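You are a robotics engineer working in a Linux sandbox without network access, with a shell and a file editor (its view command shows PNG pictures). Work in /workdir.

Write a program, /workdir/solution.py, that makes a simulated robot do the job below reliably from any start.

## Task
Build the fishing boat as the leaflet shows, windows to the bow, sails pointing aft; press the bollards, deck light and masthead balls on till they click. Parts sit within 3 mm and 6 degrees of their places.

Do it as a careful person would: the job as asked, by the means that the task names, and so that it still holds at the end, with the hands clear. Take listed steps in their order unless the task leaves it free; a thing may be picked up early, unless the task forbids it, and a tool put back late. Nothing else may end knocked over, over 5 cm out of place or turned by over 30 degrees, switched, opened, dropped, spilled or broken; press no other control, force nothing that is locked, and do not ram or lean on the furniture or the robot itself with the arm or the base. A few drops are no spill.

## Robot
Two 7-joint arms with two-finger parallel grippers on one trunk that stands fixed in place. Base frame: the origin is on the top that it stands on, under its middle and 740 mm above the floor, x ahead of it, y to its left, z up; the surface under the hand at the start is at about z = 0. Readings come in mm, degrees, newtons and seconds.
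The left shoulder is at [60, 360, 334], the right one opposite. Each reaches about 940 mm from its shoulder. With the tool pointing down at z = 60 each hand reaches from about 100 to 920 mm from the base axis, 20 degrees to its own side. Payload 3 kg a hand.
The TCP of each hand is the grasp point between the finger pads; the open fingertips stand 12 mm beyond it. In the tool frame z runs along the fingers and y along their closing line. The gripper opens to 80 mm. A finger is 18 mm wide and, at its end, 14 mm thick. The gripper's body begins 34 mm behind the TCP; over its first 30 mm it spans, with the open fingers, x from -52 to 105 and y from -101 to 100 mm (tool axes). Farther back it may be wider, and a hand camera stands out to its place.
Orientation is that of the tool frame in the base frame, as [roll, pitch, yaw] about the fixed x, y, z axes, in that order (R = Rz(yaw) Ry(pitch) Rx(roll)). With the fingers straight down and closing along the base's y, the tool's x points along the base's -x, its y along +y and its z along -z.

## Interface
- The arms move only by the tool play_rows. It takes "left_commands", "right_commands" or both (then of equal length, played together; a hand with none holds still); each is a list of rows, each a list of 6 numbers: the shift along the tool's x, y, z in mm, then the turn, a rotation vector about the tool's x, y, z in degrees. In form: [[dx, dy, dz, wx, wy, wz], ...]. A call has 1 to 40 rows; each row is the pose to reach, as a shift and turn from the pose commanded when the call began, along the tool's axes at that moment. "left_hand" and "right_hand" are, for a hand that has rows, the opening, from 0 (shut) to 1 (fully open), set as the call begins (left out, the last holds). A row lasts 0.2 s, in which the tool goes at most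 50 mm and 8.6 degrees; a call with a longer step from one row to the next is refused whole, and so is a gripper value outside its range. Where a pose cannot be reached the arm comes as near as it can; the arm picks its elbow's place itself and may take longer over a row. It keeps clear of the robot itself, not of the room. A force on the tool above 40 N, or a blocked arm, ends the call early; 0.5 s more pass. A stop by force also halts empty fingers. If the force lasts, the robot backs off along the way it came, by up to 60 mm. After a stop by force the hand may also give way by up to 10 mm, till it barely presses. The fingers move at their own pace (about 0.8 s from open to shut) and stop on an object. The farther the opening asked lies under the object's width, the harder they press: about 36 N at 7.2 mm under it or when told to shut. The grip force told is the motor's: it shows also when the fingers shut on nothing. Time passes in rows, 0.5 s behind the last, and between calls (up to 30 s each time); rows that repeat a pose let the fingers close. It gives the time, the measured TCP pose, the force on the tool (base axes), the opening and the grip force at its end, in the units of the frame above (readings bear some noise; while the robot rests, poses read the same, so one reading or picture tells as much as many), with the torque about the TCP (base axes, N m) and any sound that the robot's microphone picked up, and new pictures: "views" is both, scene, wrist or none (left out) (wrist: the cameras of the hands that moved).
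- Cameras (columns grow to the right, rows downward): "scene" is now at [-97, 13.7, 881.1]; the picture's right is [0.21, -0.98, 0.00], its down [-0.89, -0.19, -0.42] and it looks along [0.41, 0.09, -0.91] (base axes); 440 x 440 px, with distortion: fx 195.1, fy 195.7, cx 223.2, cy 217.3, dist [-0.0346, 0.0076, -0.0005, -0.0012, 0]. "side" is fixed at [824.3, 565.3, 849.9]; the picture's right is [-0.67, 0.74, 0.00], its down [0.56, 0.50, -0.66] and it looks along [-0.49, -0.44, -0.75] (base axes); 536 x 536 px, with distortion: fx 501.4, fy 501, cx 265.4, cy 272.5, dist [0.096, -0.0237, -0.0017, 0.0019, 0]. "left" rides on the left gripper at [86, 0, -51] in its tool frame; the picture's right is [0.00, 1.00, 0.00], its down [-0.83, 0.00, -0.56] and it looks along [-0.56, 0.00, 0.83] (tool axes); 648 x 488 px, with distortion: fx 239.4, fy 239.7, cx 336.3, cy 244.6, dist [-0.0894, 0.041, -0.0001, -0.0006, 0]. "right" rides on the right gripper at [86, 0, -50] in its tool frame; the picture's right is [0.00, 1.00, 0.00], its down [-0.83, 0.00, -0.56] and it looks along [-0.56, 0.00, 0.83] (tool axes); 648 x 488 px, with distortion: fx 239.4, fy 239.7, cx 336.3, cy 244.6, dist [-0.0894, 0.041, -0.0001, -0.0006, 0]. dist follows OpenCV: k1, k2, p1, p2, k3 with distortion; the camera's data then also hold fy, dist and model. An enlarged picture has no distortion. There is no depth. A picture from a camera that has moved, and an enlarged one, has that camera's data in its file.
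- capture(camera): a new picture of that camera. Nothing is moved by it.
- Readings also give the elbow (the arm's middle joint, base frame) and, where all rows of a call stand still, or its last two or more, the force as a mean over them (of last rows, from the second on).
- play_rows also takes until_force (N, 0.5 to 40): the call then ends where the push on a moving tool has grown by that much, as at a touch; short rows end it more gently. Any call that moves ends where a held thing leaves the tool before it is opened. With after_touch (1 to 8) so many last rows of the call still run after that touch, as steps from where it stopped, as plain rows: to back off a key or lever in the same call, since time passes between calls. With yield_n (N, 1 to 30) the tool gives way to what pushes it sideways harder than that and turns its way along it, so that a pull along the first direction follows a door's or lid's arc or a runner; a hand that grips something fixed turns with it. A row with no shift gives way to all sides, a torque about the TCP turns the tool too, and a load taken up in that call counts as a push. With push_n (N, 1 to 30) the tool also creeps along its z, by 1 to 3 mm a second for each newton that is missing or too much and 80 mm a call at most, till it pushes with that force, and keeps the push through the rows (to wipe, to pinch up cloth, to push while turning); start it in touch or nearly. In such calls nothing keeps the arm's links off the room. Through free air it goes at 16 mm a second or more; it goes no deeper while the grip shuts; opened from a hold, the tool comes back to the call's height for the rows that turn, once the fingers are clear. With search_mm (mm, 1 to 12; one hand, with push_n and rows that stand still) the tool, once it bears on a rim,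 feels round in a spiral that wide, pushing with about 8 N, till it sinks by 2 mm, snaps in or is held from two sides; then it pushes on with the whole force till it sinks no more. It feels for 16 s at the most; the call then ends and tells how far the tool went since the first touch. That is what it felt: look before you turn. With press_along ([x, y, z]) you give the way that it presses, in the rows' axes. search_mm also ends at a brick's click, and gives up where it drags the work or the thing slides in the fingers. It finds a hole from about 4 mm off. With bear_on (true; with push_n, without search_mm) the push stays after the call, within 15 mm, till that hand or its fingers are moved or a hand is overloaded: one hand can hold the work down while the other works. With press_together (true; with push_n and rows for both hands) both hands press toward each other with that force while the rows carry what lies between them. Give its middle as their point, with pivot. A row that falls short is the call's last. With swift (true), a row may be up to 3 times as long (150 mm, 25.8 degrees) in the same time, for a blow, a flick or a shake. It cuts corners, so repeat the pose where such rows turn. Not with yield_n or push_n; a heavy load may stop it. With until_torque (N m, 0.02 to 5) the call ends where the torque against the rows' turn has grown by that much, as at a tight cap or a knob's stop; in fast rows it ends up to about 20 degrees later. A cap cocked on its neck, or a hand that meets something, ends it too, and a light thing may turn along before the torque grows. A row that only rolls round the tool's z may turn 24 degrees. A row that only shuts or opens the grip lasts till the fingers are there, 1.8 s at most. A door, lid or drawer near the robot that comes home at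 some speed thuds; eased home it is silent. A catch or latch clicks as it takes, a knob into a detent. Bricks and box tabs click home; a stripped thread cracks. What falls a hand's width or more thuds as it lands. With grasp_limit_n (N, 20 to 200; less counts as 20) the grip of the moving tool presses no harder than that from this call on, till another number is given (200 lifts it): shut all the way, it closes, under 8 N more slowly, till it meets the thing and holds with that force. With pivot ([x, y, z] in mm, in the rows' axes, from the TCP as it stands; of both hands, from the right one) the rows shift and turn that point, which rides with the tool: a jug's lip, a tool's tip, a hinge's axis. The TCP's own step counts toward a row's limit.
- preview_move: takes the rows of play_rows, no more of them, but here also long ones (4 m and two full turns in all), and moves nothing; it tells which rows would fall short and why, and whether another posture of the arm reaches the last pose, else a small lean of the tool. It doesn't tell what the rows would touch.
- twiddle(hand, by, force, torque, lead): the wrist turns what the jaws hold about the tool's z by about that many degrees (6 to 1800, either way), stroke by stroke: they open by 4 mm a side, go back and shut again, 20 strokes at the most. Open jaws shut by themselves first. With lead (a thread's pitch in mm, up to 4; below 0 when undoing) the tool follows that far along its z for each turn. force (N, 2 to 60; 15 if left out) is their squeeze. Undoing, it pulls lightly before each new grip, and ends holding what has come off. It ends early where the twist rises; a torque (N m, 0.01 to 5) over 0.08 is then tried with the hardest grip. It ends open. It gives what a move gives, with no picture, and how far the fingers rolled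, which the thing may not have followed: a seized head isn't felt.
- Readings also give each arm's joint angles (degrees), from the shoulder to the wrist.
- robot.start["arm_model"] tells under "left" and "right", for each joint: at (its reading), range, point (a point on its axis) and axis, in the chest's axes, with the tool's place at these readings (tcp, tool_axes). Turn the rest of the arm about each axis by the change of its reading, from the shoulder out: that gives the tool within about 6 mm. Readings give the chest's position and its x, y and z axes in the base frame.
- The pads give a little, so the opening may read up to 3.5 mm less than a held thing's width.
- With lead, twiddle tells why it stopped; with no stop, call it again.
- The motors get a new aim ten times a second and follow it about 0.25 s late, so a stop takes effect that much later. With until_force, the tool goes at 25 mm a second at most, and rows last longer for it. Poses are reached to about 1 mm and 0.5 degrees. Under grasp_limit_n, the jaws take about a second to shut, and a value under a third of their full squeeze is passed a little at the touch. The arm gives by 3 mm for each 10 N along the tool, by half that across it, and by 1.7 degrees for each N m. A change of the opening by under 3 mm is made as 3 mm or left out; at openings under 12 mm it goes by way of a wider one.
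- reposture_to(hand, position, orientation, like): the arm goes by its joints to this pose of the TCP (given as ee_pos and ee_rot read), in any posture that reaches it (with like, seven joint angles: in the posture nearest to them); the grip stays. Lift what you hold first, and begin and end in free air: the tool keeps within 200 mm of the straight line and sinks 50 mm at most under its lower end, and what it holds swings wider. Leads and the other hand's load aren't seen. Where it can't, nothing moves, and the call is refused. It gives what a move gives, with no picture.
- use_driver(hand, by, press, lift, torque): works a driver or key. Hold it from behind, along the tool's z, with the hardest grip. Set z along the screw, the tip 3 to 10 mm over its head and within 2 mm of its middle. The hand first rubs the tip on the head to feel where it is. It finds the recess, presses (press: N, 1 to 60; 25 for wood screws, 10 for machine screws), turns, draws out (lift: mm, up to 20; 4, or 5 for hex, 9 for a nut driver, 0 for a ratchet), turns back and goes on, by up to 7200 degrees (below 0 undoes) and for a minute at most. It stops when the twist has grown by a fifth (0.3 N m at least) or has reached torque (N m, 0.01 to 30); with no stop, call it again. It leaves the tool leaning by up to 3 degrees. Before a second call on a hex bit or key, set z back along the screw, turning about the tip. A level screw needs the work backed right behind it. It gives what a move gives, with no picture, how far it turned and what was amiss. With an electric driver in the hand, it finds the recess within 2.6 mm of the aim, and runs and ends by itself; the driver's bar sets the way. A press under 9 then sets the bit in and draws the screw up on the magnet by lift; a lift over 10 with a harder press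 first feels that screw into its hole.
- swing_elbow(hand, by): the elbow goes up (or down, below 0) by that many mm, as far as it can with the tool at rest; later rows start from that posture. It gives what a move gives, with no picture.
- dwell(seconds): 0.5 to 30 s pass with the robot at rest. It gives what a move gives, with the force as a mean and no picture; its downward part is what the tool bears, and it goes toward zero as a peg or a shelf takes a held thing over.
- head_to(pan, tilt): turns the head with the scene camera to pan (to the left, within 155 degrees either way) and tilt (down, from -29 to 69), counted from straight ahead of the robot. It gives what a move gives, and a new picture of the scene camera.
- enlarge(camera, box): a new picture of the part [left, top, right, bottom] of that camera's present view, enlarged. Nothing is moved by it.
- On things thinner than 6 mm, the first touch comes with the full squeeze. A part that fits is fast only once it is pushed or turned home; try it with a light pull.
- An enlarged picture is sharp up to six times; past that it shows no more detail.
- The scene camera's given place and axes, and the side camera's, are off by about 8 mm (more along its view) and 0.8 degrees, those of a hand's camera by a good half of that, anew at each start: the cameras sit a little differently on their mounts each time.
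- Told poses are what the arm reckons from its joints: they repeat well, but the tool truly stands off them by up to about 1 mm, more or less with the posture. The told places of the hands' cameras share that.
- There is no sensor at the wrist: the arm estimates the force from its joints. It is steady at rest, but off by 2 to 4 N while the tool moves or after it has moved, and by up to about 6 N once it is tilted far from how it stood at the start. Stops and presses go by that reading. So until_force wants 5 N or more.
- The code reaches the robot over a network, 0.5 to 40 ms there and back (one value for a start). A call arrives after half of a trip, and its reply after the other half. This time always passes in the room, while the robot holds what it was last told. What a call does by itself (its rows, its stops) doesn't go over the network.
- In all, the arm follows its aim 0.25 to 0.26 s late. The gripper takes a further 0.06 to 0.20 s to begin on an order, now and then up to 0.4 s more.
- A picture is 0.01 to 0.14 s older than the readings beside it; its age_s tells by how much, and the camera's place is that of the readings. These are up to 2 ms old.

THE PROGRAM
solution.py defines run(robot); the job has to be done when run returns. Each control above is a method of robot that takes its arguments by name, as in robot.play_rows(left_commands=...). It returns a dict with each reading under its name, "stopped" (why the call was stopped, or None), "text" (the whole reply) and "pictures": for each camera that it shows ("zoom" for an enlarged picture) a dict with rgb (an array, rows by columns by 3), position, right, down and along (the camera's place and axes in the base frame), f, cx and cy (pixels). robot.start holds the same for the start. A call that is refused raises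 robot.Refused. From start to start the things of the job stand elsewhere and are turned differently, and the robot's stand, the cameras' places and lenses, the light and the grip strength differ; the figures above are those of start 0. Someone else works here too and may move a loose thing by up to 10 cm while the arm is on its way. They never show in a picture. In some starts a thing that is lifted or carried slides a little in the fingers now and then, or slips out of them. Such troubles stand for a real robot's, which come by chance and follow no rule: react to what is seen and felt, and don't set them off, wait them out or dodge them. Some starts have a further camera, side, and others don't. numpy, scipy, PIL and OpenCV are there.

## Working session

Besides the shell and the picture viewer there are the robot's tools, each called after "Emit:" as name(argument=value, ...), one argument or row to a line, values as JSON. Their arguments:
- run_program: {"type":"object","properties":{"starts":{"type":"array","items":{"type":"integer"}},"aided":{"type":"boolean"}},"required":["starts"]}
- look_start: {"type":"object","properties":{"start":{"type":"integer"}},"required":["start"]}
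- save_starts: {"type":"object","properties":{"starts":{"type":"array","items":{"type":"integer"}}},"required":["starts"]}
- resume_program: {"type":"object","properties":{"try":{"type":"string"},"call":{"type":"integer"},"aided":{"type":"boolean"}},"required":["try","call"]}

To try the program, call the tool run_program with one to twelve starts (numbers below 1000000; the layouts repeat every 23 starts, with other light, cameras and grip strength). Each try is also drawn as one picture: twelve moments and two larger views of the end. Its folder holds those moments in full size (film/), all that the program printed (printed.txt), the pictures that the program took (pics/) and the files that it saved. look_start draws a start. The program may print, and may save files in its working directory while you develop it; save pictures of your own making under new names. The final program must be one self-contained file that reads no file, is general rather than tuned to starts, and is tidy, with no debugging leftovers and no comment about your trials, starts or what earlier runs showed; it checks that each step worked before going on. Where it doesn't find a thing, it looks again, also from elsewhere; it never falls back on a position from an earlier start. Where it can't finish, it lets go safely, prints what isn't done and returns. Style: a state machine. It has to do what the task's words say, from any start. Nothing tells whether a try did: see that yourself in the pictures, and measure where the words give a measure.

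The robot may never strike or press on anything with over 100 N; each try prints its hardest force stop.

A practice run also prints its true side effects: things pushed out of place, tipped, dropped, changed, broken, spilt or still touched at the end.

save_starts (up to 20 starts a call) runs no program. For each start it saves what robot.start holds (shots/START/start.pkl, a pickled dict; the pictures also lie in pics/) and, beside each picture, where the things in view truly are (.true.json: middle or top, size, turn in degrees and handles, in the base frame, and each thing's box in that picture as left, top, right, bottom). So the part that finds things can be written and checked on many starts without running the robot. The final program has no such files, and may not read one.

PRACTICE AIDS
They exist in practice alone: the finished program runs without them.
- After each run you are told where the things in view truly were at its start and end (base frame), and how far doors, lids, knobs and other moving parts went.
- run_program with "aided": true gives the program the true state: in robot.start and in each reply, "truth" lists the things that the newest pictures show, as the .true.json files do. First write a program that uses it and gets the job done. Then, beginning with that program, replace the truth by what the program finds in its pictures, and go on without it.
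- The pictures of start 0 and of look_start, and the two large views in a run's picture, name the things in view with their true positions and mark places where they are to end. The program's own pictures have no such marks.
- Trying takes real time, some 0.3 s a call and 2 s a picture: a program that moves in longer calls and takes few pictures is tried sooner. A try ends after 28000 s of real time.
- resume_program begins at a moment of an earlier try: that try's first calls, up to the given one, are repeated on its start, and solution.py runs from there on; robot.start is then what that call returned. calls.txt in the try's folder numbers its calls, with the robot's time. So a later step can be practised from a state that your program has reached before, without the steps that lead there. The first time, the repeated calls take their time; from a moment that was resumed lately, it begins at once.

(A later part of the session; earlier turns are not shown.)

```bash
cd /workdir && cat > dev/q2.py <<'E'
# deck light presses: per attempt believed xy offset, heights/forces
import re,glob,sys
import numpy as np
for d in sorted(glob.glob('/workdir/runs/0[3-9]*_start*')):
    n=int(d.split('/')[-1][:3])
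    if n<int(sys.argv[1]): continue
    try: L=open(d+'/log.txt').read().split('\n')
    except: continue
    cur=st=None; att=[]; seat=part=None; z=None;F=None; gf=0
    for l in L:
        m=re.search(r'== (\w+) (.*) t=',l)
        if m:
            st,cur=m[1],m[2]
            if st=='press' and sys.argv[2] in cur: att.append(dict(off=part[2]-z-seat[2],F0=F,p=[],xy=part[:2]-seat[:2],g=gf))
        m=re.search(r'measure_seat: \(([-\d. ]+)\|',l)
        if m: seat=np.array(m[1].split(),float)
        m=re.search(r'measure_grip:.*part \(([-\d. ]+)\|',l)
        if m: part=np.array(m[1].split(),float)
        m=re.search(r'-> \[([^\]]+)\] F \[([^\]]+)\] w ([\d.]+) ([\d.]+)',l)
        if m:
            z=float(m[1].split(',')[2]); F=float(m[2].split(',')[2]); gf=float(m[4])
            if st=='press' and sys.argv[2] in cur: a=att[-1]; a['p'].append('%.1f/%d%s'%(z+a['off'],F-a['F0'],'*' if 'snap' in l else ''))
    if att and len(att)>=int(sys.argv[3]) and len(att)<=int(sys.argv[4]):
        print(d.split('/')[-1].replace('_start','_'),len(att),'g%d'%att[0]['g'],'|',' '.join(att[0]['p'][:-1]),*(['||',' '.join(a['p'][-2] if len(a['p'])>1 else '-' for a in att[1:-1]),'||',' '.join(att[-1]['p'][:-1][:9])] if len(att)>1 else []))
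E
python3 dev/q2.py 36 light 2 99; echo; python3 dev/q2.py 38 light 1 1
```

```text
036_117 4 g40 | 6.8/0 6.8/4 6.8/8 5.4/12 || 5.6/11 5.8/10 || 6.1/0 6.1/2 6.1/6 5.1/10 5.1/3 5.1/6 5.0/10 4.5/14 2.5/10
036_120 8 g44 | 7.5/-1 7.5/4 7.5/7 7.0/11 || 7.3/10 6.6/10 6.5/11 6.8/11 9.6/12 9.4/13 || 7.9/-2 7.9/3 7.9/7 7.4/10 6.6/13 5.9/16 3.7/13 2.3/13*
036_128 2 g24 | 6.6/2 6.6/6 6.4/9 5.7/11 ||  || 6.3/-1 6.3/0 6.2/4 5.5/8 5.2/10 5.2/0 5.2/4 5.2/8 5.0/10
036_129 8 g35 | 7.6/1 7.6/4 7.6/7 6.8/11 || 6.7/12 8.8/11 5.6/11 6.0/11 8.3/10 8.9/10 || 6.6/0 6.6/3 6.6/6 6.1/11 5.2/14 5.1/15 4.0/19 2.6/16 0.6/15*
036_133 8 g26 | 6.8/1 6.8/5 6.8/8 6.4/11 || 5.8/9 8.5/12 6.2/10 8.1/11 8.1/10 8.0/11 || 6.6/1 6.6/6 6.3/8 5.7/11 5.2/13 4.6/16 3.4/17 1.9/17 0.6/17
036_21 8 g31 | 7.5/-1 7.5/3 7.5/7 6.6/9 || 7.3/11 9.8/11 6.3/10 9.6/10 9.6/11 9.1/12 || 7.5/0 7.5/3 7.5/7 6.4/11 6.0/12 5.4/15 3.3/14 2.2/14*
036_3 5 g27 | 5.9/-1 5.9/3 5.6/9 || 7.9/12 7.8/10 5.7/10 || 6.0/-1 6.0/2 5.9/6 5.2/10 5.2/2 5.2/6 5.2/10 5.0/12 3.8/13
036_96 7 g24 | 7.2/0 7.2/4 7.2/11 || 7.7/10 6.8/10 7.8/11 7.6/10 8.1/11 || 4.9/0 4.7/3 3.3/3 1.9/5 0.9/6 -0.5/5 -0.5/8 -0.5/19 -0.5/3
037_146 8 g43 | 6.9/0 6.9/2 6.9/5 5.9/8 5.7/10 || 6.0/9 9.4/9 9.1/11 6.1/9 9.1/10 9.0/9 || 6.8/0 6.8/2 6.8/5 6.1/9 5.8/10 4.9/13 2.2/11*
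037_150 8 g27 | 7.2/-2 7.2/0 7.2/7 6.9/10 || 7.0/10 10.1/11 6.6/10 6.2/9 9.7/9 9.1/12 || 6.1/-4 6.1/0 6.1/8 5.8/9 4.9/12 3.4/13 2.3/12*
038_162 8 g38 | 6.4/0 6.4/3 6.4/6 6.0/11 || 8.7/10 5.9/10 5.7/9 8.6/10 8.2/12 8.1/11 || 6.2/0 6.2/4 6.2/7 5.6/13 5.3/14 4.5/16 3.9/19 2.1/16 0.3/16*
038_164 8 g30 | 6.1/0 6.1/4 6.1/7 5.8/10 || 5.3/12 8.7/10 6.2/9 9.1/11 9.1/12 8.8/12 || 7.1/-1 7.1/3 7.1/6 6.3/11 5.9/13 5.0/15 2.7/13 1.6/13 0.6/13*
038_171 4 g44 | 6.5/0 6.5/3 6.5/6 5.8/9 || 5.1/11 8.9/10 || 6.5/-2 6.5/3 6.0/8 5.7/8 4.8/12 4.8/2 4.8/6 4.8/10 3.0/10
038_179 2 g41 | 8.4/0 7.9/3 7.3/5 6.8/7 6.2/10 ||  || 6.6/-2 6.6/2 6.6/5 6.5/8 4.9/13 4.9/2 4.9/5 4.9/10 4.6/15
043_187 8 g25 | 6.7/-2 6.7/2 6.6/6 5.7/10 || 6.3/9 9.2/11 9.4/10 9.4/11 9.7/11 8.4/12 || 6.4/-1 6.4/4 6.4/8 6.2/11 5.4/14 4.2/17 2.6/15 1.5/16 0.1/14*
043_189 6 g43 | 7.5/1 7.5/5 6.8/10 || 7.2/10 11.4/11 8.5/12 8.6/12 || 5.3/-2 5.3/2 5.3/6 5.1/13 5.2/0 5.1/6 5.1/10 5.1/14 4.1/18
043_191 8 g42 | 6.4/0 6.4/3 6.2/9 || 6.1/12 8.8/11 9.7/12 5.8/11 5.5/13 8.4/11 || 5.7/0 5.7/4 5.7/7 5.0/13 4.7/14 4.1/17 2.1/15 0.9/15*
043_195 4 g30 | 6.9/0 6.9/2 6.9/5 6.6/8 5.9/9 || 9.0/9 9.6/9 || 6.4/0 6.4/3 6.4/5 5.5/8 5.3/9 5.0/11 5.0/2 5.0/4 5.0/10
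043_201 8 g33 | 6.9/0 6.9/5 6.7/8 6.1/12 || 5.7/13 8.8/11 5.8/11 5.9/12 8.6/10 8.6/12 || 7.0/-1 7.0/3 6.9/7 6.5/11 5.7/13 5.0/16 4.2/19 1.9/15 0.7/16*

038_161 1 g35 | 5.7/-2 5.7/1 5.6/4 5.6/7 4.6/11 4.6/2 4.6/5 4.6/7 4.4/12 3.4/13 2.1/14 0.8/14*
038_163 1 g34 | 5.5/0 5.5/2 5.5/4 5.5/8 5.3/9 5.3/0 5.3/4 5.3/5 5.2/10 4.8/11 4.3/12 3.8/14 3.0/15 2.7/17 2.3/18 -0.3/16*
038_166 1 g31 | 6.6/2 6.7/6 6.3/8 5.7/10 5.7/1 5.7/8 5.2/10 4.5/13 2.0/10 1.0/10*
038_182 1 g41 | 6.1/-1 6.1/2 6.0/5 5.7/8 5.0/11 5.0/-1 5.0/2 5.0/9 4.7/12 3.0/11 1.2/10*
043_185 1 g25 | 6.7/0 6.7/3 6.5/8 6.2/10 6.2/0 6.2/3 6.2/9 5.7/11 4.9/14 4.4/16 1.4/13*
043_193 1 g26 | 4.7/0 4.7/3 4.6/7 3.9/11 3.9/0 3.9/3 3.9/10 3.5/13 2.0/13 1.0/13 -0.4/13 -1.5/13
043_197 1 g43 | 5.9/0 5.8/4 5.7/7 4.6/9 4.6/4 4.6/8 4.3/10 3.8/11 1.4/10 0.2/11*
043_199 1 g30 | 6.8/0 6.8/3 6.7/7 5.7/11 5.8/1 5.8/4 5.6/11 4.8/13 3.9/16 2.9/15 -0.0/10 -1.1/11*
043_203 1 g41 | 7.0/-1 6.9/2 6.9/5 4.2/3 4.2/6 3.8/11 3.8/2 3.8/6 3.8/8 3.5/12 1.1/10*
```

```bash
cd /workdir && sed -e "s/if att and len(att)>=int(sys.argv\[3\]) and len(att)<=int(sys.argv\[4\]):/for a in att:\n        if not any('*' in p for p in a['p']): print(d.split('\/')[-1].replace('_start','_'),'g%d'%a['g'],' '.join(a['p'][:1]+a['p'][-9:]))\n    if 0:/" dev/q2.py > dev/q3.py; python3 dev/q3.py 36 bollard; echo; python3 dev/q3.py 34 ball; echo; python3 dev/q2.py 43 bollard 1 9 | cut -c1-130;  python3 dev/q2.py 43 ball 1 9 | cut -c1-150
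```

```text
036_115 g27 1.9/0 1.5/9 1.4/1 1.4/6 1.3/7 1.3/9 1.6/13 1.2/14 -0.6/14 -0.5/5
036_125 g24 2.4/0 1.6/5 1.6/9 1.7/2 1.6/4 1.6/9 1.5/11 1.4/14 -0.6/14 -0.5/5
036_133 g26 2.0/0 0.9/5 0.8/7 0.7/13 0.9/4 0.8/6 0.7/9 0.5/12 -1.2/12 -1.1/3
036_96 g23 1.9/0 1.6/9 1.6/3 1.6/5 1.5/8 1.4/11 1.6/13 -0.5/13 -0.9/13 -0.9/4
037_147 g31 2.1/0 1.6/8 1.5/10 1.6/2 1.6/4 1.5/8 1.3/11 0.8/11 -0.9/12 -0.6/5
037_150 g27 1.6/1 0.9/9 1.0/3 1.0/6 0.9/10 1.0/11 0.6/13 -0.1/13 -1.5/15 -1.3/4
037_154 g29 2.1/1 1.6/12 1.7/3 1.7/5 1.7/7 1.6/11 1.1/12 -0.6/11 -1.1/13 -1.1/4
038_163 g33 7.4/0 1.4/11 1.5/4 1.5/6 1.5/8 1.4/12 1.3/14 0.7/15 -1.2/14 -1.2/4
038_166 g30 1.9/-2 0.7/11 0.9/2 0.9/3 0.8/6 0.7/9 0.7/11 -0.6/10 -1.1/10 -1.1/3
038_174 g38 1.6/0 1.6/2 1.5/4 1.5/8 1.5/10 1.4/14 1.3/16 -0.2/16 -1.1/15 -1.1/7
043_193 g25 9.2/0 1.7/16 1.6/17 1.1/18 0.3/21 0.3/21 0.3/25 0.3/27 0.3/31 0.6/7
043_195 g29 2.6/2 1.7/10 1.8/4 1.8/6 1.7/9 1.5/11 0.9/13 0.5/14 -1.3/14 -1.0/5
043_199 g31 1.2/-1 0.9/5 0.9/9 1.1/1 1.0/3 1.0/5 0.8/8 0.7/10 -1.0/9 -1.1/3
043_199 g31 1.9/0 0.8/7 0.7/11 0.8/2 0.7/7 0.7/9 0.6/12 0.6/13 -1.4/12 -1.1/5

034_15 g28 2.5/1 1.9/10 2.4/4 2.3/6 2.0/10 1.8/12 0.6/12 -0.1/14 -3.3/10 -3.1/5
034_73 g25 2.2/1 1.8/2 1.7/3 1.5/4 1.4/9 1.0/11 -0.4/12 -0.7/15 -3.4/12 -3.5/3
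034_74 g23 9.8/0 3.4/4 3.3/5 3.2/6 3.0/10 2.8/13 1.8/13 -0.6/12 -1.1/14 -0.7/6
034_75 g37 10.3/1 10.3/1 10.3/2 10.0/7 10.1/9 10.2/3
034_75 g36 10.1/0 10.1/0 9.9/3 9.8/6 9.7/8 9.5/10 9.8/3
035_63 g29 3.4/2 2.2/3 2.0/6 2.4/8 2.3/10 1.2/13 1.0/14 0.4/14 -2.4/13 -2.1/7
035_86 g24 2.3/3 2.1/5 2.0/7 1.8/9 1.8/11 0.5/13 -0.5/13 -0.8/14 -4.7/9 -4.6/5
043_187 g26 3.4/2 2.8/11 3.3/5 3.2/7 2.7/11 2.5/13 2.1/15 1.6/19 -2.8/9 -2.7/7
043_191 g43 2.1/0 2.1/0 1.0/0 -0.8/0 -0.6/0 -2.1/0 -1.9/0

043_185 2 g24 | 2.1/0 1.1/1 -0.2/3* ||  || 7.9/0 7.8/2 7.8/5 4.0/0 2.6/0 2.1/0 1.8/4 1.7/7 0.4/7*
043_187 2 g25 | 2.4/-1 2.1/0 2.0/3 1.9/7 1.8/9 1.9/1 1.9/3 1.8/6 1.8/9 1.7/11 1.5/13 0.6/13 0.1/15* ||  || 1.9/1 1.9/3 1.8/5 1.8/8
043_189 2 g42 | 1.9/0 1.5/0 1.4/3 1.4/6 1.4/7 1.3/9 1.5/3 1.5/3 1.4/6 1.3/9 1.2/11 0.2/11* ||  || 2.1/0 1.9/1 1.9/4 1.8/7 1.8/9 1.
043_191 2 g43 | 2.1/1 1.8/7 0.7/9* ||  || 1.9/0 1.5/3 1.4/5 1.3/9 1.5/3 1.4/5 1.3/9 1.3/10 0.3/11*
043_193 2 g25 | 9.2/0 9.2/2 8.8/5 5.3/0 3.6/0 2.8/0 2.6/4 2.7/6 2.7/7 2.5/11 2.5/1 2.4/4 2.4/7 2.3/9 1.9/14 1.7/16 1.6/17 1.1/18 0
043_195 2 g29 | 2.6/2 1.9/3 1.8/6 1.7/10 1.8/4 1.8/6 1.7/9 1.5/11 0.9/13 0.5/14 -1.3/14 ||  || 2.0/0 1.7/3 1.6/6 1.5/9 1.6/3 1.6/5
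043_197 2 g43 | 1.3/0 1.1/2 0.9/7 -0.1/4* ||  || 1.8/0 1.5/5 1.5/9 1.7/3 1.5/5 0.2/10*
043_199 2 g31 | 1.2/-1 1.1/1 0.9/3 0.9/5 0.9/9 1.1/1 1.0/3 1.0/5 0.8/8 0.7/10 -1.0/9 ||  || 1.9/0 0.9/2 0.8/4 0.8/7 0.7/11 0.8/2 0
043_201 2 g32 | 1.8/0 1.5/2 1.4/5 1.3/7 1.2/9 1.5/3 1.4/6 1.3/8 1.3/10 0.3/12* ||  || 1.9/-1 1.7/3 1.7/6 1.6/8 1.5/9 1.7/3 1.6/5 1
043_203 2 g41 | 8.2/0 8.1/3 5.2/1 4.1/1 3.0/2 1.8/2 1.6/8 1.6/11 1.7/4 1.6/7 1.6/11 1.4/18 0.7/18* ||  || 1.8/0 1.8/1 1.7/6 1.6/9 
043_185 2 g25 | 3.1/1 2.6/4 2.6/6 2.4/10 2.9/3 2.8/6 2.6/10 2.1/12 1.3/12 0.1/12* ||  || 2.7/3 2.6/4 2.6/8 2.4/11 2.5/4 2.4/6 2.4/10 1.3/10*
043_187 2 g26 | 3.1/2 3.0/3 2.7/8 2.5/10 2.8/3 2.9/5 2.7/10 2.4/12 1.7/13* ||  || 3.4/2 3.3/3 3.1/8 2.8/11 3.3/5 3.2/7 2.7/11 2.5/13 2.1/15
043_191 2 g43 | 2.1/0 1.0/0 -0.8/0 -0.6/0 -2.1/0 ||  || 2.8/2 2.7/5 2.5/8 2.4/10 2.8/5 2.7/8 2.6/10 2.5/12 2.5/14
043_193 2 g25 | 3.0/3 2.9/5 2.7/9 2.8/5 2.8/6 2.6/10 2.2/13 1.9/16 0.8/16* ||  || 2.8/0 2.4/1 2.3/3 2.2/5 2.1/6 1.0/9*
043_197 2 g44 | 3.5/3 3.3/5 3.2/7 1.9/11* ||  || 3.3/1 3.0/5 1.9/5*
043_199 1 g30 | 3.2/1 2.9/4 2.7/7 1.7/7*
043_201 1 g32 | 3.4/1 3.3/5 3.2/8 2.9/9 3.3/3 3.2/7 3.1/9 3.0/12 2.9/14 1.3/13*
```

```bash
cd /workdir && sed -n 1,186p src/d_kit.py
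```

```text
# ---------------------------------------------------------------- the kit, and the leaflet's steps
# A part's own axes: z up from its underside, x towards the bow once it is fitted.

DECK = 62.0
DECK_WIDTHS = [(-180.8, 41.2), (-160, 44.9), (-140, 48.05), (-120, 50.55), (-100, 52.65), (-80, 54.3), (-60, 55.4),
               (-40, 56.1), (-20, 56.45), (0, 56.5), (20, 56.2), (40, 55.2), (60, 53.35), (80, 50.3), (100, 45.5),
               (120, 38.75), (140, 29.8), (160, 18.1), (170, 11.2), (182.6, 1.5)]
DECK_EDGE = np.array(DECK_WIDTHS + [(x, -y) for x, y in DECK_WIDTHS[::-1]])
RAIL_EDGE = DECK_EDGE * [1.009, 1.0] + np.sign(DECK_EDGE) * [0.0, 1.8]
WINCH_PEG, FORE_SOCKET, HOLD = 140.6, 102.6, 31.6                           # places along the hull
SQUARE_POST, ROUND_POST, AFT_SOCKET, STERN_PEGS = -43, -90, -135.6, -164.6
RACK_TOP = 12.0
# The turns in which a part can rest on a table.
STANDS, UPENDED, LIES, ON_STERN = (0, 0, 0), (180, 0, 0), (0, 90, 0), (0, -90, 0)
ON_PORT, ON_STARBOARD, ON_LEECH, ON_DOME, ON_PEGS = (-90, 0, 0), (90, 0, 0), (0, -119, 0), (0, 157, 0), (0, 162, 0)
BOX_WAYS, DOME_WAYS = (STANDS, LIES, UPENDED, ON_PORT), (STANDS, LIES, UPENDED, ON_DOME)


def peg(radius, bottom, top, x=0.0, y=0.0):
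    return lathe([(radius, bottom), (radius, top - 0.9), (radius - 0.9, top)], x, y)


def hull_shape():
    solids = [lathe([(10.5, DECK), (10.5, 85)], FORE_SOCKET), lathe([(10.5, DECK), (10.5, 97)], AFT_SOCKET),
              peg(4, DECK, 80, WINCH_PEG), peg(4, DECK, 120, ROUND_POST), block(8, 8, DECK, 126, SQUARE_POST),
              peg(2.95, 126, 136, SQUARE_POST), peg(3, DECK, 71, STERN_PEGS, 26), peg(3, DECK, 71, STERN_PEGS, -26),
              block(79.6, 54, DECK, 69.5, HOLD)]
    marks = [circle(5.4, 85, FORE_SOCKET), circle(5.4, 97, AFT_SOCKET), prism(DECK_EDGE, 0, DECK)[1],
             prism(RAIL_EDGE, 0, DECK)[1], *(rectangle(34.4, 46.5, 69.5, HOLD + x) for x in (19, -19))]
    return Shape(solids, marks, [prism(RAIL_EDGE, 0, DECK), block(230, 110, 0, 10)])


def rack_shape():
    sockets = [lathe([(11, RACK_TOP), (11, 37)], x, 35) for x in (75, -75)]
    pegs = [lathe([(4.5, RACK_TOP), (4.5, 62)], x, -35) for x in (75, -40)]
    return Shape([block(210, 119.4, 0, RACK_TOP - 0.6), *sockets], plain=pegs, step=2)


def wheelhouse_shape():
    sides = [rectangle(15.6, 13, y, 9, 20)[:, [0, 2, 1]] for y in (23, -23)]
    front = [rectangle(11.5, 13, 20, y, 20)[:, [2, 0, 1]] for y in (-13.6, 0, 13.6)]
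    return Shape([block(40, 46, 0, 32)], [rectangle(8.9, 8.9, 32), *sides, *front])


def rigged_mast_shape(bottom, top):
    """A mast's head over the sleeve of a sail, which reaches from `bottom` to `top`."""
    return Shape([lathe([(8, bottom), (8, top)]), peg(5, top, 130), peg(2.9, 130, 139.6)], [circle(6.3, top)], step=0.5)


@dataclass
class Side:
    """Where the pads can bear on a part."""

    axes: np.ndarray        # y runs across the part
    width: float
    length: float           # along x; 0 if it is round
    heights: tuple          # the range along z in which the pads find a hold
    holds: tuple            # the heights at which to grip it, the best first
    bite: float = 4.5       # how much of that range the pads have to cover
    swing: float = 0.0      # how far they turn a sail by its cloth as they shut


@dataclass(eq=False)
class Kind:
    """What parts of one make share."""

    shape: Shape
    colours: tuple = ()             # its main colour first
    period: float = 0.0             # a turn that leaves it looking the same; 0: it is round
    widths: tuple = ()              # between the fingers along its y and its x; just one if they grip it by a round
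    holds: tuple = ()               # heights at which to grip it, the best first
    grippable: tuple = (0, 0)       # the heights between which the pads find a hold
    skews: tuple = (0,)             # by how much the fingers may be turned round it
    clicks: bool = False
    pegged: bool = True             # a peg or socket keeps it upright on the boat
    ways: tuple = (STANDS, LIES, UPENDED)   # how it can rest on a table, the likeliest first
    edgewise: tuple = ()            # further sides, to take it by when it lies flat
    flip: tuple = ()                # the turn about its middle that swaps its ends, if their outlines are alike
    tokens: tuple = ()              # spots of another colour that tell those ends apart: (middle, outward normal)

    @property
    def swivels(self):
        """Whether it can turn on its peg and in the fingers, although it matters how it is turned."""
        return self.period > 0 and len(self.widths) == 1

    def flipped(self, pose):
        return pose @ frame(self.shape.middle, rotation=spin(self.flip)) @ frame(-self.shape.middle)

    def sides(self):
        (width, length), height = (*self.widths, 0)[:2], self.shape.high[2]
        depth, reach = (self.grippable[1], width / 2) if length else (height, 2.5)
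        sides = [*(Side(frame(yaw=skew), width, length, self.grippable, self.holds, swing=skew - np.clip(skew, -33, 33))
                   for skew in self.skews),
                 Side(frame(yaw=90), length, width, self.grippable, self.holds),
                 Side(frame(depth / 2 * UP, rotation=spin(ON_STARBOARD)), depth, length, (-reach, reach), (2.5,))]
        return tuple(side for side in sides if 0 < side.width <= 72)

    def rests(self):
        """For each of its ways, once it has settled: (pose with its middle over the origin, period)."""
        rests = []
        for way in self.ways:
            slopes = span(20 * (way not in (STANDS, ON_DOME)), 0.5)
            poses = [frame(rotation=spin([0, slope, 0]) @ spin(way)) @ frame(-self.shape.middle) for slope in slopes]
            heights = np.array([-carry(pose, self.shape.corners)[:, 2].min() for pose in poses])
            k = np.where(heights == ndimage.minimum_filter1d(heights, 3), np.abs(slopes), np.inf).argmin()
            rests.append((raised(poses[k], heights[k]), self.period if way in (STANDS, UPENDED) else 360))
        return rests

    @property
    def usual_rests(self):
        """Those that it is found in unless it has tumbled."""
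        return self.rests[:1 + self.ways.index(STANDS)] if STANDS in self.ways else self.rests


def lamp(colour):
    return Kind(Shape([lathe([(6.45, 0), (6.45, 12.9), (3.75, 16.8), (3.2, 17)])], [circle(3.6, 0)], step=0.6),
                (colour,), widths=(13,), holds=(10.5,), grippable=(0, 12))


def sail(colour, height, foot, head, holds):
    web = plate([(-7, 6), (-foot, 7), head, (-7, height - 2)], -1.5, 1.5)
    x, z = head
    by_head = Side(frame([(8 + x) / 2, 0, 0], 90), 8 - x, 3, (z - 5, z + 5), (z,), bite=10)
    return Kind(Shape([lathe([(8, 0), (8, height)]), web], [circle(6.3, height)]), (colour,), 360, (16,), holds,
                (0, height), (0, 22, -22, 45, -45, 58, -58), ways=(ON_PORT, ON_STARBOARD, ON_LEECH),
                edgewise=(by_head,))


def fish_load(colour):
    corner = circle(1.8, 0, count=12)[:4, :2] + [14.1, 20]
    outline = np.concatenate([corner, corner[::-1] * [-1, 1], -corner, corner[::-1] * [1, -1]])
    return Kind(Shape([prism(outline, 0, 24)], [rectangle(28.6, 40.3, 24)]), (colour, "white"), 180,
                (44, 32), (19, 22), (0, 24), pegged=False, ways=BOX_WAYS,
                flip=UPENDED, tokens=[((x, 0, 20), UP) for x in (-9, 0, 9)])


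HULL = Kind(hull_shape(), ("wood", "white", "black"), 360)
RACK = Kind(rack_shape(), ("wood", "white"), 360)
LEAFLET = Kind(Shape([plate([(0, 0), (153, 262), (156, 260), (4, 0)], -213, 213)],
                     plain=[plate([(4, 0), (156, 260), (200, 0)], -213, 213)], step=4, grain=6), ("white",), 360)
WINCH = Kind(Shape([lathe([(11, 0), (11, 3)]), lathe([(10.9, 3), (10.9, 19)]), lathe([(11, 19), (11, 22)])],
                   [circle(5.15, 22)]), ("moss", "wood", "black"),
             widths=(22,), holds=(13, 16), grippable=(0, 22), ways=(STANDS, LIES), flip=UPENDED)
BOLLARD = Kind(Shape([lathe([(6.35, 0), (6, 11)]), lathe([(5.65, 2), (7.55, 15.5), (5.9, 17), (1.2, 18.2)])],
                     [circle(3.95, 0)], step=0.6),
               ("black",), widths=(15,), holds=(11, 13), grippable=(0, 16), clicks=True, ways=DOME_WAYS)
DECKHOUSE = Kind(Shape([block(89.6, 53.6, 0, 26)], [rectangle(9, 9, 26, x) for x in (23.5, -23.5)]), ("white",),
                 180, (54, 90), (20, 25), (0, 26), ways=BOX_WAYS, flip=UPENDED)
SMOKESTACK = Kind(Shape([lathe([(12.4, 0), (12.4, 46)]), lathe([(12.6, 27.4), (12.6, 37.6)])], [circle(4.8, 46)]),
                  ("black", "white"), widths=(25,), holds=(34, 40), grippable=(0, 46))
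WHEELHOUSE = Kind(wheelhouse_shape(), ("gold", "black"), 360, (46, 40), (22, 28), (0, 32),
                  ways=(*BOX_WAYS, ON_STARBOARD, ON_STERN), flip=(0, 0, 180),
                  tokens=(*(((20, y, 20), (1, 0, 0)) for y in (-13.6, 0, 13.6)),
                          *(((9, 23 * side, 20), (0, side, 0)) for side in (1, -1))))
ROOF = Kind(Shape([block(45.4, 57.4, 0, 7.8), *(peg(2.6, 7.8, 15, 0, y) for y in (20.5, -20.5))],
                  [rectangle(8.9, 8.9, 7.8)]), ("red",), 180, (58, 46), (9,), (0, 8),
            ways=(STANDS, ON_PEGS, LIES, ON_PORT), flip=UPENDED, tokens=[((0, y, 14), UP) for y in (20.5, -20.5)])
DECK_LIGHT = Kind(Shape([lathe([(7.5, 0), (7.9, 1.5), (7.9, 14.9), (6.8, 17), (5.3, 19), (2.3, 20.2)])],
                        [circle(3.95, 0)], step=0.6),
                  ("gold",), widths=(16,), holds=(11, 13), grippable=(0, 15), clicks=True,
                  ways=(LIES, STANDS, UPENDED, ON_DOME))
MAST = Kind(Shape([peg(5, 18.2, 130), peg(2.9, 130, 139.6)], plain=[lathe([(5, 0), (5, 18.2)])]),
            ("pine", "black"), widths=(10,), holds=(112, 122), grippable=(0, 130), ways=(LIES, STANDS),
            flip=UPENDED, tokens=[(5 * way + 14 * UP, way) for way in circle(1, 0, count=4)])
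COLLAR = Kind(Shape([peg(9.6, 0, 15.8)], [circle(6.3, 15.8)], step=0.6), ("gold", "black"),
              widths=(19,), holds=(10,), grippable=(0, 16), ways=(STANDS, LIES), flip=UPENDED)
ORANGE_SAIL = sail("orange", 85, 78, (-43, 71), (76, 82))
WHITE_SAIL = sail("white", 72, 56, (-31, 59.5), (66, 72))
BALL = Kind(Shape([lathe([(7.4, 0), (7.4, 10.4), (5.6, 14.2), (2.9, 15.9), (1, 16.6)])], [circle(3.95, 0)], step=0.6),
            ("blue",), widths=(15,), holds=(10,), grippable=(0, 12), clicks=True, ways=DOME_WAYS)


@dataclass(eq=False)
class Step:
    """A part and its seat on the hull."""

    name: str
    kind: Kind
    seat: tuple                     # (x, y, z) of the part's underside, in the hull's axes
    slide: float                    # how far above its seat it meets the peg or socket
    racked: tuple = None            # where on the rack it is kept, for those that are
    on: "Step" = None               # the part that it is set on, if that is not the hull
    early: tuple = (0,)             # how far above its seat it may be let go, to slide down by itself
```

```bash
cd /workdir && cat > dev/q4.py <<'E'
# grips of lying sails: planned vs. outcome
import re,glob,sys
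for d in sorted(glob.glob('/workdir/runs/0[2-9]*_start*')):
    try: L=open(d+'/log.txt').read().split('\n')
    except: continue
    st=cur=None; first=None; lean=0; out=[]
    for l in L:
        m=re.search(r'== (\w+) (.*) t=',l)
        if m:
            st,cur=m[1],m[2]
            if st=='plan': first=None
        m=re.search(r'transfer: (?!NONE)(.*?) cost.*(w\d+/\d+ grip .*) q \[',l)
        if m and first is None: first=m[1]+' '+m[2]
        m=re.search(r'find_again: .*lean ([\d.]+)',l)
        if m: lean=float(m[1])
        m=re.search(r'\[(\d+)\].*_hand=0 -> \[([^\]]+)\].* w ([\d.]+)',l)
        if m and st=='take' and 'sail' in cur and lean>45:
            print(d.split('/')[-1].replace('_start','_'),m[1],re.sub(r'\s+',' ',first or '').replace(' sail','').replace('ASIDE','A'),'z',m[2].split(',')[2],'w',m[3])
E
python3 dev/q4.py | cut -c1-140; grep -n "def sail_shape" -A14 src/b_shapes.py
```

```text
(no output)
```

```bash
cd /workdir && sed -i 's/_hand=0 -> /_hand=0(?:\\.0)? -> /' dev/q4.py && python3 dev/q4.py | cut -c1-140; python3 dev/n18.py 43_195:720 43_195:704 43_199:747 43_203:613 43_195:716 43_203:624
```

```text
030_16 662 A white left w40/62 grip [-10.5 8.9 63.7][0, 1, 0, 4, 0, 20] tilt 84 slant 6/6 z  16.3 w 15.0
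030_16 705 left w40/52 grip [-10.6 8.1 67. ] tilt 75 slant 15/75 z  14.7 w 0.0
031_62 1976 right w52/64 grip [-16.9 -8.2 77. ] tilt 75 slant 15/75 z  22.6 w 23.9
031_62 1992 right w52/64 grip [-16.9 -8.2 77. ] tilt 75 slant 15/75 z  14.9 w 14.6
031_62 2015 right w52/64 grip [-16.9 -8.2 77. ] tilt 75 slant 15/75 z  14.1 w 14.9
031_62 2035 right w52/64 grip [-16.9 -8.2 77. ] tilt 75 slant 15/75 z  15.0 w 14.9
031_63 1275 left w40/52 grip [-10.7 6.9 66. ] tilt 90 slant 0/90 z  13.5 w 14.8
031_63 1289 left w40/52 grip [-10.7 6.9 66. ] tilt 90 slant 0/90 z  13.5 w 14.8
031_63 1303 left w40/52 grip [-10.7 6.9 66. ] tilt 90 slant 0/90 z  13.4 w 14.6
031_63 1317 left w40/52 grip [-10.7 6.9 66. ] tilt 90 slant 0/90 z  13.0 w 14.6
031_63 1331 left w40/52 grip [-10.7 6.9 66. ] tilt 90 slant 0/90 z  13.3 w 14.8
031_63 1346 left w40/52 grip [-10.7 6.9 66. ] tilt 90 slant 0/90 z  12.9 w 14.6
031_64 634 A white right w72/80 grip [11. 5.2 36. ][0, 0, 0, 0, 0, 0] tilt 90 slant 9/9 z  27.0 w 71.5
031_64 654 right w40/52 grip [-10.6 8.1 67. ] tilt 75 slant 15/75 z  14.3 w 14.9
031_64 669 right w40/52 grip [-10.6 8.1 67. ] tilt 75 slant 15/75 z  14.3 w 14.6
031_64 688 right w40/52 grip [-10.7 6.9 66. ] tilt 90 slant 0/90 z  12.9 w 14.9
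031_64 703 right w40/52 grip [-10.7 6.9 66. ] tilt 90 slant 0/90 z  13.7 w 14.6
031_64 718 right w40/52 grip [-10.7 6.9 66. ] tilt 90 slant 0/90 z  13.6 w 15.0
031_64 733 A white right w72/80 grip [ 0.6 5.7 36. ][0, 0, 0, 0, 0, 0] tilt 90 slant 1/1 z  13.6 w 71.8
031_64 749 right w40/52 grip [-10.6 8.1 67. ] tilt 75 slant 15/75 z  14.8 w 14.5
031_64 764 right w40/52 grip [-10.6 8.1 67. ] tilt 75 slant 15/75 z  14.5 w 14.5
037_149 494 A orange right w51/71 grip [-15.9 -14.1 71.4][0, -1, 0, -10, 1, -17] tilt 97 slant 10/7 z  21.1 w 14.2
037_149 513 A orange left w51/69 grip [-16.8 -9.6 67.7][0, 1, 0, 10, 0, -11] tilt 128 slant 38/38 z  16.4 w 14.7
037_149 528 A orange left w51/63 grip [-16.8 -8.4 70.4][0, 0, 0, 0, 0, 0] tilt 99 slant 9/9 z  14.7 w 14.4
037_149 544 left w51/63 grip [-16.9 -7.4 71. ] tilt 90 slant 0/90 z  12.9 w 14.6
037_149 563 right w51/63 grip [-16.9 -7.4 71. ] tilt 90 slant 0/90 z  13.2 w 14.6
037_149 581 right w51/63 grip [-16.8 -8.6 72. ] tilt 75 slant 15/75 z  14.1 w 14.7
037_149 596 right w51/63 grip [-16.9 -7.4 71. ] tilt 90 slant 0/90 z  14.2 w 14.7
037_149 611 right w51/63 grip [-16.9 -7.4 71. ] tilt 90 slant 0/90 z  13.3 w 14.6
037_149 638 right w51/63 grip [-16.9 -7.4 71. ] tilt 90 slant 0/90 z  13.3 w 14.6
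043_195 705 A orange right w51/80 grip [-17. -9.2 70.5][-1, -3, -1, 11, 0, -23] tilt 115 slant 25/25 z  15.1 w 14.8
043_195 721 A orange right w51/66 grip [-16.8 -8.6 70.2][0, 0, 0, -2, 0, -6] tilt 90 slant 2/0 z  23.0 w 13.0
043_195 737 right w51/63 grip [-16.9 -7.4 71. ] tilt 90 slant 0/90 z  13.4 w 14.8
043_195 752 right w51/63 grip [-16.9 -7.4 71. ] tilt 90 slant 0/90 z  12.6 w 0.0
043_195 767 right w51/63 grip [-16.9 -7.4 71. ] tilt 90 slant 0/90 z  13.1 w 14.8
043_195 785 left w51/63 grip [-16.9 -7.4 71. ] tilt 90 slant 0/90 z  12.0 w 14.8
043_195 800 left w51/63 grip [-16.9 -7.4 71. ] tilt 90 slant 0/90 z  13.9 w 14.8
043_195 891 left w51/63 grip [-16.9 -7.4 71. ] tilt 90 slant 0/90 z  13.4 w 15.6
043_195 906 A orange left w51/64 grip [-17.1 -8.1 70.9][0, 0, 0, 0, 0, -3] tilt 90 slant 0/2 z  20.3 w 14.6
043_199 748 left w51/63 grip [-16.9 7.4 71. ] tilt 90 slant 0/90 z  13.9 w 14.6
043_199 772 A orange left w51/65 grip [-17.1 9.6 71.3][0, 1, 0, 0, 0, 0] tilt 84 slant 8/6 z  18.1 w 37.8
043_199 787 left w51/63 grip [-16.8 8.6 72. ] tilt 75 slant 15/75 z  14.8 w 14.9
043_199 802 left w51/63 grip [-16.8 8.6 72. ] tilt 75 slant 15/75 z  21.9 w 14.6
043_199 821 left w51/63 grip [-16.7 7.8 72. ] tilt 75 slant 15/75 z  20.6 w 14.6
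043_203 614 A white right w39/65 grip [-10.5 9.1 59.5][0, 0, 0, 3, -1, -38] tilt 91 slant 3/1 z  16.6 w 14.5
043_203 632 right w39/51 grip [-10.8 6.5 59.6] tilt 89 slant 0/89 z  13.2 w 14.5
043_203 651 A white right w39/52 grip [-11. 7.7 60.3][0, 0, 0, 0, 0, 0] tilt 94 slant 5/4 z  14.6 w 14.5
043_203 727 right w39/51 grip [-10.5 8.3 60.3] tilt 77 slant 15/77 z  24.6 w 15.4
043_203 739 right w39/51 grip [-10.8 8. 60.6] tilt 75 slant 15/75 z  15.1 w 14.5Traceback (most recent call last):
  File "/workdir/dev/n18.py", line 5, in <module>
    run,c=a.split(':'); e=at(run,int(c)); b,h,v=stage(e)
                          ~~^^^^^^^^^^^^
  File "<string>", line 14, in at
StopIteration
```

View /workdir/v/a.png

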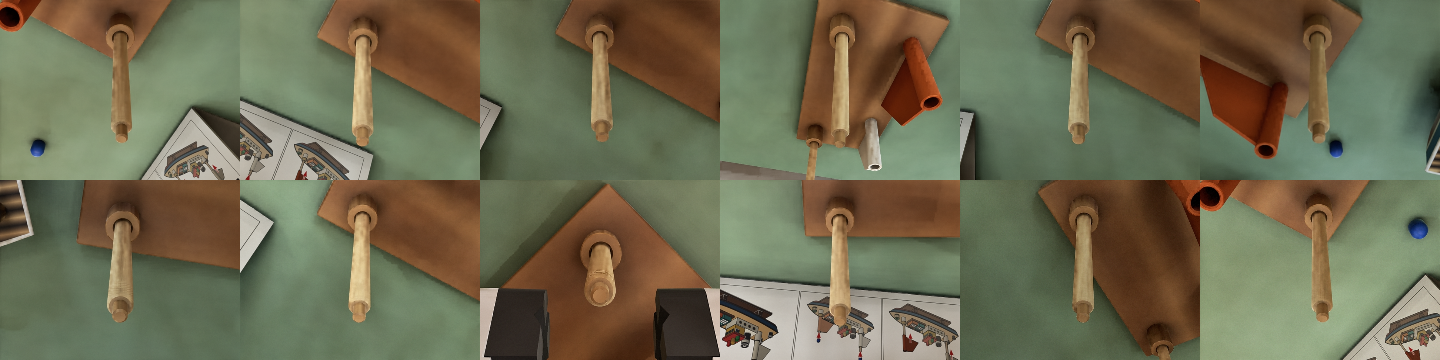

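```bash
cd /workdir && cat dev/tt.py; python3 dev/tt.py 43_195 700 910 "orange sail"; python3 dev/tt.py 43_199 740 830 "orange sail"; python3 dev/tt.py 43_203 605 745 "white sail"; cat dev/ev.py | head -30; ls runs/043_start195/pics | wc -l
```

```text
# tt.py RUN from to "name"... : changes of the true poses over the run (exact names), at most 14 lines
exec(open('/workdir/dev/ev.py').read())
for run in runs(A[0]):
    seen=[]; out=[]
    for c in calls_of(run):
        if int(A[1])<=c[0]<=int(A[2]) and isinstance(c[3],dict) and c[3].get('truth'):
            for t in c[3]['truth']:
                if t['name'] in A[3:]:
                    key=np.r_[t['centre'],(t.get('tilt') or 0)/2]
                    if not any(n==t['name'] and np.abs(k-key).max()<3 for n,k in seen[-6:]):
                        seen.append((t['name'],key)); out.append(f"{c[0]} {t['name'][:8]} {np.int_(t['centre']).tolist()} y{t.get('yaw'):.0f} t{t.get('tilt')}")
    _print(run,' | '.join(out[-14:]))
43_195 700 orange s [369, 117, 5] y34 t90 | 705 orange s [391, 96, 5] y63 t90 | 721 orange s [390, 83, 8] y69 t90 | 722 orange s [390, 82, 5] y69 t90 | 737 orange s [406, 61, 6] y74 t93 | 738 orange s [400, 42, 5] y78 t90 | 752 orange s [420, 8, 5] y74 t90 | 767 orange s [440, -9, 6] y81 t93 | 768 orange s [439, -16, 5] y83 t90 | 785 orange s [460, -31, 6] y90 t92 | 800 orange s [483, -44, 5] y96 t91 | 801 orange s [485, -55, 5] y101 t90 | 891 orange s [499, -63, 6] y113 t90 | 906 orange s [507, -81, 5] y111 t91
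43_199 740 orange s [397, 248, 5] y131 t90 | 748 orange s [390, 222, 6] y128 t94 | 749 orange s [395, 213, 5] y123 t90 | 772 orange s [399, 204, 6] y116 t97 | 774 orange s [399, 204, 5] y117 t90 | 787 orange s [383, 185, 9] y108 t88 | 788 orange s [383, 186, 5] y110 t90 | 802 orange s [388, 172, 7] y109 t98 | 803 orange s [387, 172, 5] y110 t90 | 821 orange s [388, 156, 9] y108 t103 | 822 orange s [387, 157, 7] y109 t97
43_203 605 white sa [229, 249, 5] y155 t90 | 614 white sa [260, 238, 6] y-170 t94 | 615 white sa [237, 234, 5] y-168 t90 | 632 white sa [247, 213, 6] y-178 t96 | 633 white sa [246, 213, 5] y-176 t90 | 651 white sa [256, 195, 5] y180 t90 | 652 white sa [266, 194, 5] y174 t90 | 727 white sa [271, 194, 10] y161 t106 | 739 white sa [271, 171, 7] y163 t97 | 740 white sa [259, 173, 5] y166 t90
# offline access to the looks of a run: looks(RUN) -> events; stage(e) -> (builder, hand, view) as at that look
import sys,io,os,collections; A=sys.argv[1:]; sys.argv=['x']; exec(open('/workdir/dev/replay.py').read().split("if __name__")[0])
LOG=io.StringIO()
class R: n=0; t=0; f=None
REC=R
calls_of=functools.cache(calls_of)
def runs(*specs): return [f'{int(d.split("/")[-1][:3])}_{d.split("start")[-1]}' for s in specs for d in sorted(glob.glob(f'/workdir/runs/{int(s.split("_")[0]):03d}_start{(s+"_*").split("_")[1]}'))]
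@functools.cache
def looks(run):
    f=open(rundir(run)+'/events.pkl','rb'); out=[]
    while True:
        try: out.append(dict(pickle.load(f),run=run))
        except EOFError: return out
def at(run,call): return next(e for e in looks(run) if e['call']==call)
@functools.cache
def builder(run):
    F=Fake(run); F.by={c[0]:c for c in F.c}; b=Builder(F); b.fake=F; return b
class One:
    Refused=Exception
    def __init__(s,r): s.r=r
    def __getattr__(s,n): return lambda **k:s.r
def stage(e):
    b=builder(e['run']); W=b.world; by=restore(W,e); b.by=by
    for h in b.hands.values():
        d=e['hands'][h.name]; h.correction,h.mount,h.green=(np.array(d[k]) for k in('correction','mount','green'))
        h.load=by.get(d['load']); h.grip=None if d['grip'] is None else np.array(d['grip']); W.postures[h.arm]=np.array(d['q']); W.openings[h.arm]=e['open'][h.name]
    b.todo=[s for s in STEPS if s.name not in e['done']]; b.scout.tumbled={s.kind for s in STEPS if s.name in e['tumbled']}
    h=next(h for h in b.hands.values() if h.name==e['by']); r=with_pics(e['run'],e['call'],b.fake.by[e['call']][3])
    h.robot=One(r); h.pose=np.eye(4)
    v=_look(h,*(() if h.name in r['pictures'] else (np.array([0.,0,200]),50))).balance(e['green']); v.call=e['call']
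738
```

```bash
cd /workdir && sed -n 1,62p src/e_arm.py; grep -n "def room" -A22 src/f_world.py; grep -n "def clearance" -A18 src/f_world.py; cat dev/s1.py; cat dev/mkopt.py
```

```text
# ---------------------------------------------------------------- the arms' kinematics

UPPER_ARM = np.array([82.5, 0.0, 316.0])
FOREARM = np.array([-82.5, 0.0, 384.0])
WRIST_TO_TOOL = np.array([-88.0, 0.0, 207.0])
FINGERS_DOWN = np.diag([-1.0, 1.0, -1.0])
CAMERA_MOUNT = frame([86, 0, -51], rotation=spin([0, -34, 0]) @ spin([0, 0, 90]))
TOOL = 6
FINGERTIP = 12.0

# A sphere that rides on a link. It has to keep `room` from things, and the robot keeps it a `berth` from itself.
# `jaw` tells which way the gripper's opening moves it.
SPHERE = np.dtype([("link", int), ("at", float, 3), ("radius", float), ("room", float), ("berth", float),
                   ("jaw", float)])
# The right arm as rods of spheres: link, the rod's two ends in that link's axes, radius, room, berth.
ARM_RODS = [
    (0, (0, 0, -190), (0, 0, -120), 60, 0, 34), (0, (0, -10, -80), (0, -78, 0), 58, 0, 34),
    (1, (0, 78, 0), (0, 10, 80), 58, 0, 34), (1, (0, 0, 120), (0, 0, 190), 58, 8, 34),
    (2, (0, 0, 215), (35, 20, 270), 58, 10, 36), (2, (82, 20, 316), (82, 62, 316), 56, 10, 36),
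    (3, (0, -20, 0), (0, -62, 0), 56, 10, 36), (3, (-40, -25, 45), (-82, 0, 100), 58, 10, 36),
    (4, (0, 0, -250), (0, 10, -210), 58, 10, 36), (4, (0, 50, -185), (0, 55, -175), 45, 10, 36),
    (4, (0, 76, -150), (0, 94, -45), 34, 10, 36), (4, (0, 45, 0), (0, 82, 0), 50, 10, 36),
    (5, (0, 0, 0), (-45, 0, 0), 50, 8, 36), (5, (-88, 0, -42), (-88, 0, 25), 47, 8, 36),
    (6, (0, 0, -145), (0, 0, -130), 46, 6, 34),
    *((6, (12 * x, 45 * y, -127), (9 * x, 66 * y, -123), 24, 4, 34) for x in (1, -1) for y in (1, -1)),
    (6, (0, -80, -98), (0, 80, -98), 23, 3, 35), (6, (0, -81, -76), (0, 81, -76), 23, 3, 35),
    (6, (0, -82, -55), (0, 82, -55), 21, 2, 35), (6, (-10, -93, -42), (-10, 93, -42), 8, 2, 35),
    (6, (10, -93, -42), (10, 93, -42), 8, 2, 35), (6, (-42, -10, -50), (-42, 10, -50), 12, 1, 33),
    (6, (-40, 0, -60), (-40, 0, -72), 18, 1, 33), (6, (35, 0, -97), (72, 0, -70), 10, 4, 26),
    (6, (87, -4, -55), (87, 4, -55), 21, 4, 24),
]
# One finger's spheres: x, y from the pad's face, z, radius.
FINGER_SPHERES = ([(x, y, z, 3) for x in (-6, 0, 6) for y in (3, 11) for z in (-3, 3, 9)]
                  + [(x, y, z, 6.5) for x in (-4, 4) for y, z in ((12, -9), (16, -16), (19, -23), (19, -30))])
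SPHERES = np.array(
    [(link, centre, radius, room, berth, 0) for link, a, b, radius, room, berth in ARM_RODS
     for centre in np.linspace(a, b, 1 + math.ceil(math.dist(a, b) / (0.9 * radius)))]
    + [(TOOL, (x, jaw * y, z), radius, 1, 35, jaw) for jaw in (1, -1) for x, y, z, radius in FINGER_SPHERES], SPHERE)
HAND = SPHERES[SPHERES["link"] == TOOL]


def hand_centres(poses, openings):
    """Where the hand's spheres are (n, spheres, 3) at the tool poses."""
    at = np.tile(HAND["at"], (len(poses), 1, 1))
    at[..., 1] += np.multiply.outer(openings, HAND["jaw"]) / 2
    return at @ poses[:, :3, :3].transpose(0, 2, 1) + poses[:, None, :3, 3]


def finger_shape():
    """One finger as its camera sees it, the pad's face at y = 0."""
    side = [(8.8, -5.1), (8.8, 8.7), (7.9, 10.8), (5.8, 11.7)]
    outline = side + [(-x, z) for x, z in side[::-1]]
    stem = np.array([rectangle(18, 7.3, -5.1, 0, 11.9), rectangle(21, 13.7, -22.4, 0, 18.9),
                     rectangle(21, 13.7, -35, 0, 18.9)])
    return Shape([plate(outline, 0, 9.5)], plain=[plate(outline, 9.5, 14.3), stem], step=0.5)


FINGER = finger_shape()
PALM = Shape(plain=[block(40, 202, -120, -34)])


def finger_poses(opening):
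136:    def room(self, centres, spheres, skip=(), enough=TRAVEL_ROOM):
137-        """The least gap that each set of spheres has to spare, up to `enough`; below 0 it is too near to something."""
138-        need = spheres["radius"] + spheres["room"]
139-        x, y, z = np.moveaxis(centres, -1, 0)
140-        reach = np.tile(need + enough, len(centres))
141-        free = self.clearance(centres.reshape(-1, 3), reach, skip).reshape(z.shape)
142-        room = np.min([free, z - self.unknown, self.table[1, 0] - x, self.table[1, 1] - y], 0) - need
143-        for rod_x, rod_y, radius, bottom, top in self.body:
144-            apart = np.sqrt((x - rod_x) ** 2 + (y - rod_y) ** 2 + (z - np.clip(z, bottom, top)) ** 2) - radius
145-            room = np.minimum(room, np.maximum(apart - spheres["berth"], BODY_FOOT - z) - spheres["radius"])
146-        return room.min(1, initial=enough)
147-
148-    def arm_room(self, arm, q, spheres, skip=(), idle=None):
149-        """The room that the spheres have in each posture, the other arm as it stands or in the posture `idle`."""
150-        link, radii, shy = spheres["link"], spheres["radius"], spheres["radius"] + spheres["berth"]
151-        centres = arm.centres(q, spheres)
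152-        other = self.other(arm)
153-        beside = other.centres(self.postures[other] if idle is None else idle, other.bulk)
154-        big = (radii > 6) | (spheres["room"] == 0)
155-        room = np.minimum(self.room(centres[:, link > 1], spheres[link > 1], skip),
156-                          separation(centres[:, big], shy[big], beside, other.bulk["radius"] + 6))
157-        upper, fore, hand = link < 3, link == 4, big & (link == TOOL)
158-        wrist = big & (link > 3) & ((link > 4) | (spheres["at"][:, 2] > -100))
123:    def clearance(self, points, reach, skip=()):
124-        """The distance from each point to the nearest thing, up to the reach."""
125-        found = np.array(np.broadcast_to(reach, len(points)), float)
126-        around = (points - found[:, None]).T.copy(), (points + found[:, None]).T.copy()
127-        lowest, highest = around[0].min(1, initial=np.inf), around[1].max(1, initial=-np.inf)
128-        for thing in self.things(skip):
129-            pose, shape = thing.pose, thing.shape
130-            middle, half = carry(pose, shape.middle), np.abs(pose[:3, :3]) @ (shape.high - shape.middle)
131-            if np.all((lowest < middle + half) & (highest > middle - half)):
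132-                near = np.all((around[0] < (middle + half)[:, None]) & (around[1] > (middle - half)[:, None]), 0)
133-                found[near] = np.minimum(found[near], shape.distance(carry(inverse(pose), points[near])))
134-        return found
135-
136-    def room(self, centres, spheres, skip=(), enough=TRAVEL_ROOM):
137-        """The least gap that each set of spheres has to spare, up to `enough`; below 0 it is too near to something."""
138-        need = spheres["radius"] + spheres["room"]
139-        x, y, z = np.moveaxis(centres, -1, 0)
140-        reach = np.tile(need + enough, len(centres))
141-        free = self.clearance(centres.reshape(-1, 3), reach, skip).reshape(z.shape)
# s1.py RUN:call:part ... : shoves from a snapshot, till a transfer is found
exec(open('/workdir/dev/m2.py').read().split("if __name__")[0])
def best_shove(b,p):
    P=b.planner; poses,strokes,costs=P.shoves(p); opts=[]
    for arm in b.world.arms:
        for idle in P.idles(arm):
            r=P.reach(arm,poses,costs,APPROACH,[p],idle,strokes=strokes)
            if r: opts.append((r.cost+P.parking(arm,idle),r)); break
    if not opts: return None,f'(ways {len(P.ways_out(p))} hand {np.isfinite(costs).sum()}/{len(costs)})'
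    r=min(opts,key=lambda o:o[0])[1]; s=strokes[r.index]
    return s*(1-8/np.linalg.norm(s)),f'shove {r.arm.name[0]} {s[:2].round()} c{r.cost:.0f} z{r.pose[2,3]:.0f}'
def solve(b,s,most=4):
    p=b.world.parts[s]; bare=b.scout.cells[b.scout.bare]; out=[]; t0=time.time(); ok=0; trail=[p.pose]
    for _ in range(most):
        T=b.planner.fitting(s) or b.planner.staging(b.todo,s,bare)
        if T: out.append(('aside' if T.targets.aside else 'fit')+' %.0f'%T.cost); ok=1; break
        sh=None
        if sh is None: break
        p.put(shifted(p.pose,sh)); trail.append(p.pose)
    return ok,trail,' | '.join(out)+' %.0fs'%(time.time()-t0)
if __name__=='__main__':
    for a in A:
        n,c,name=a.split(':'); b=snap(n+':'+c); s=next(s for s in STEPS if s.name==name)
        _print(a,pp(b.world.parts[s].pose),solve(b,s)[2],flush=True)
# mkopt.py RUN_START call [extra lines]: writes dev/opt.py for a resume at that snapshot
import sys,json,glob
n,c=sys.argv[1],int(sys.argv[2]); d=glob.glob(f'/workdir/runs/{int(n.split("_")[0]):03d}_start{n.split("_")[1]}')[0]
s=[x for x in map(json.loads,open(d+'/snaps.jsonl')) if x['call']==c][0]
open('/workdir/dev/opt.py','w').write(f"OPT['resume']={s!r}\n"+'\n'.join(sys.argv[3:])+'\n')
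```

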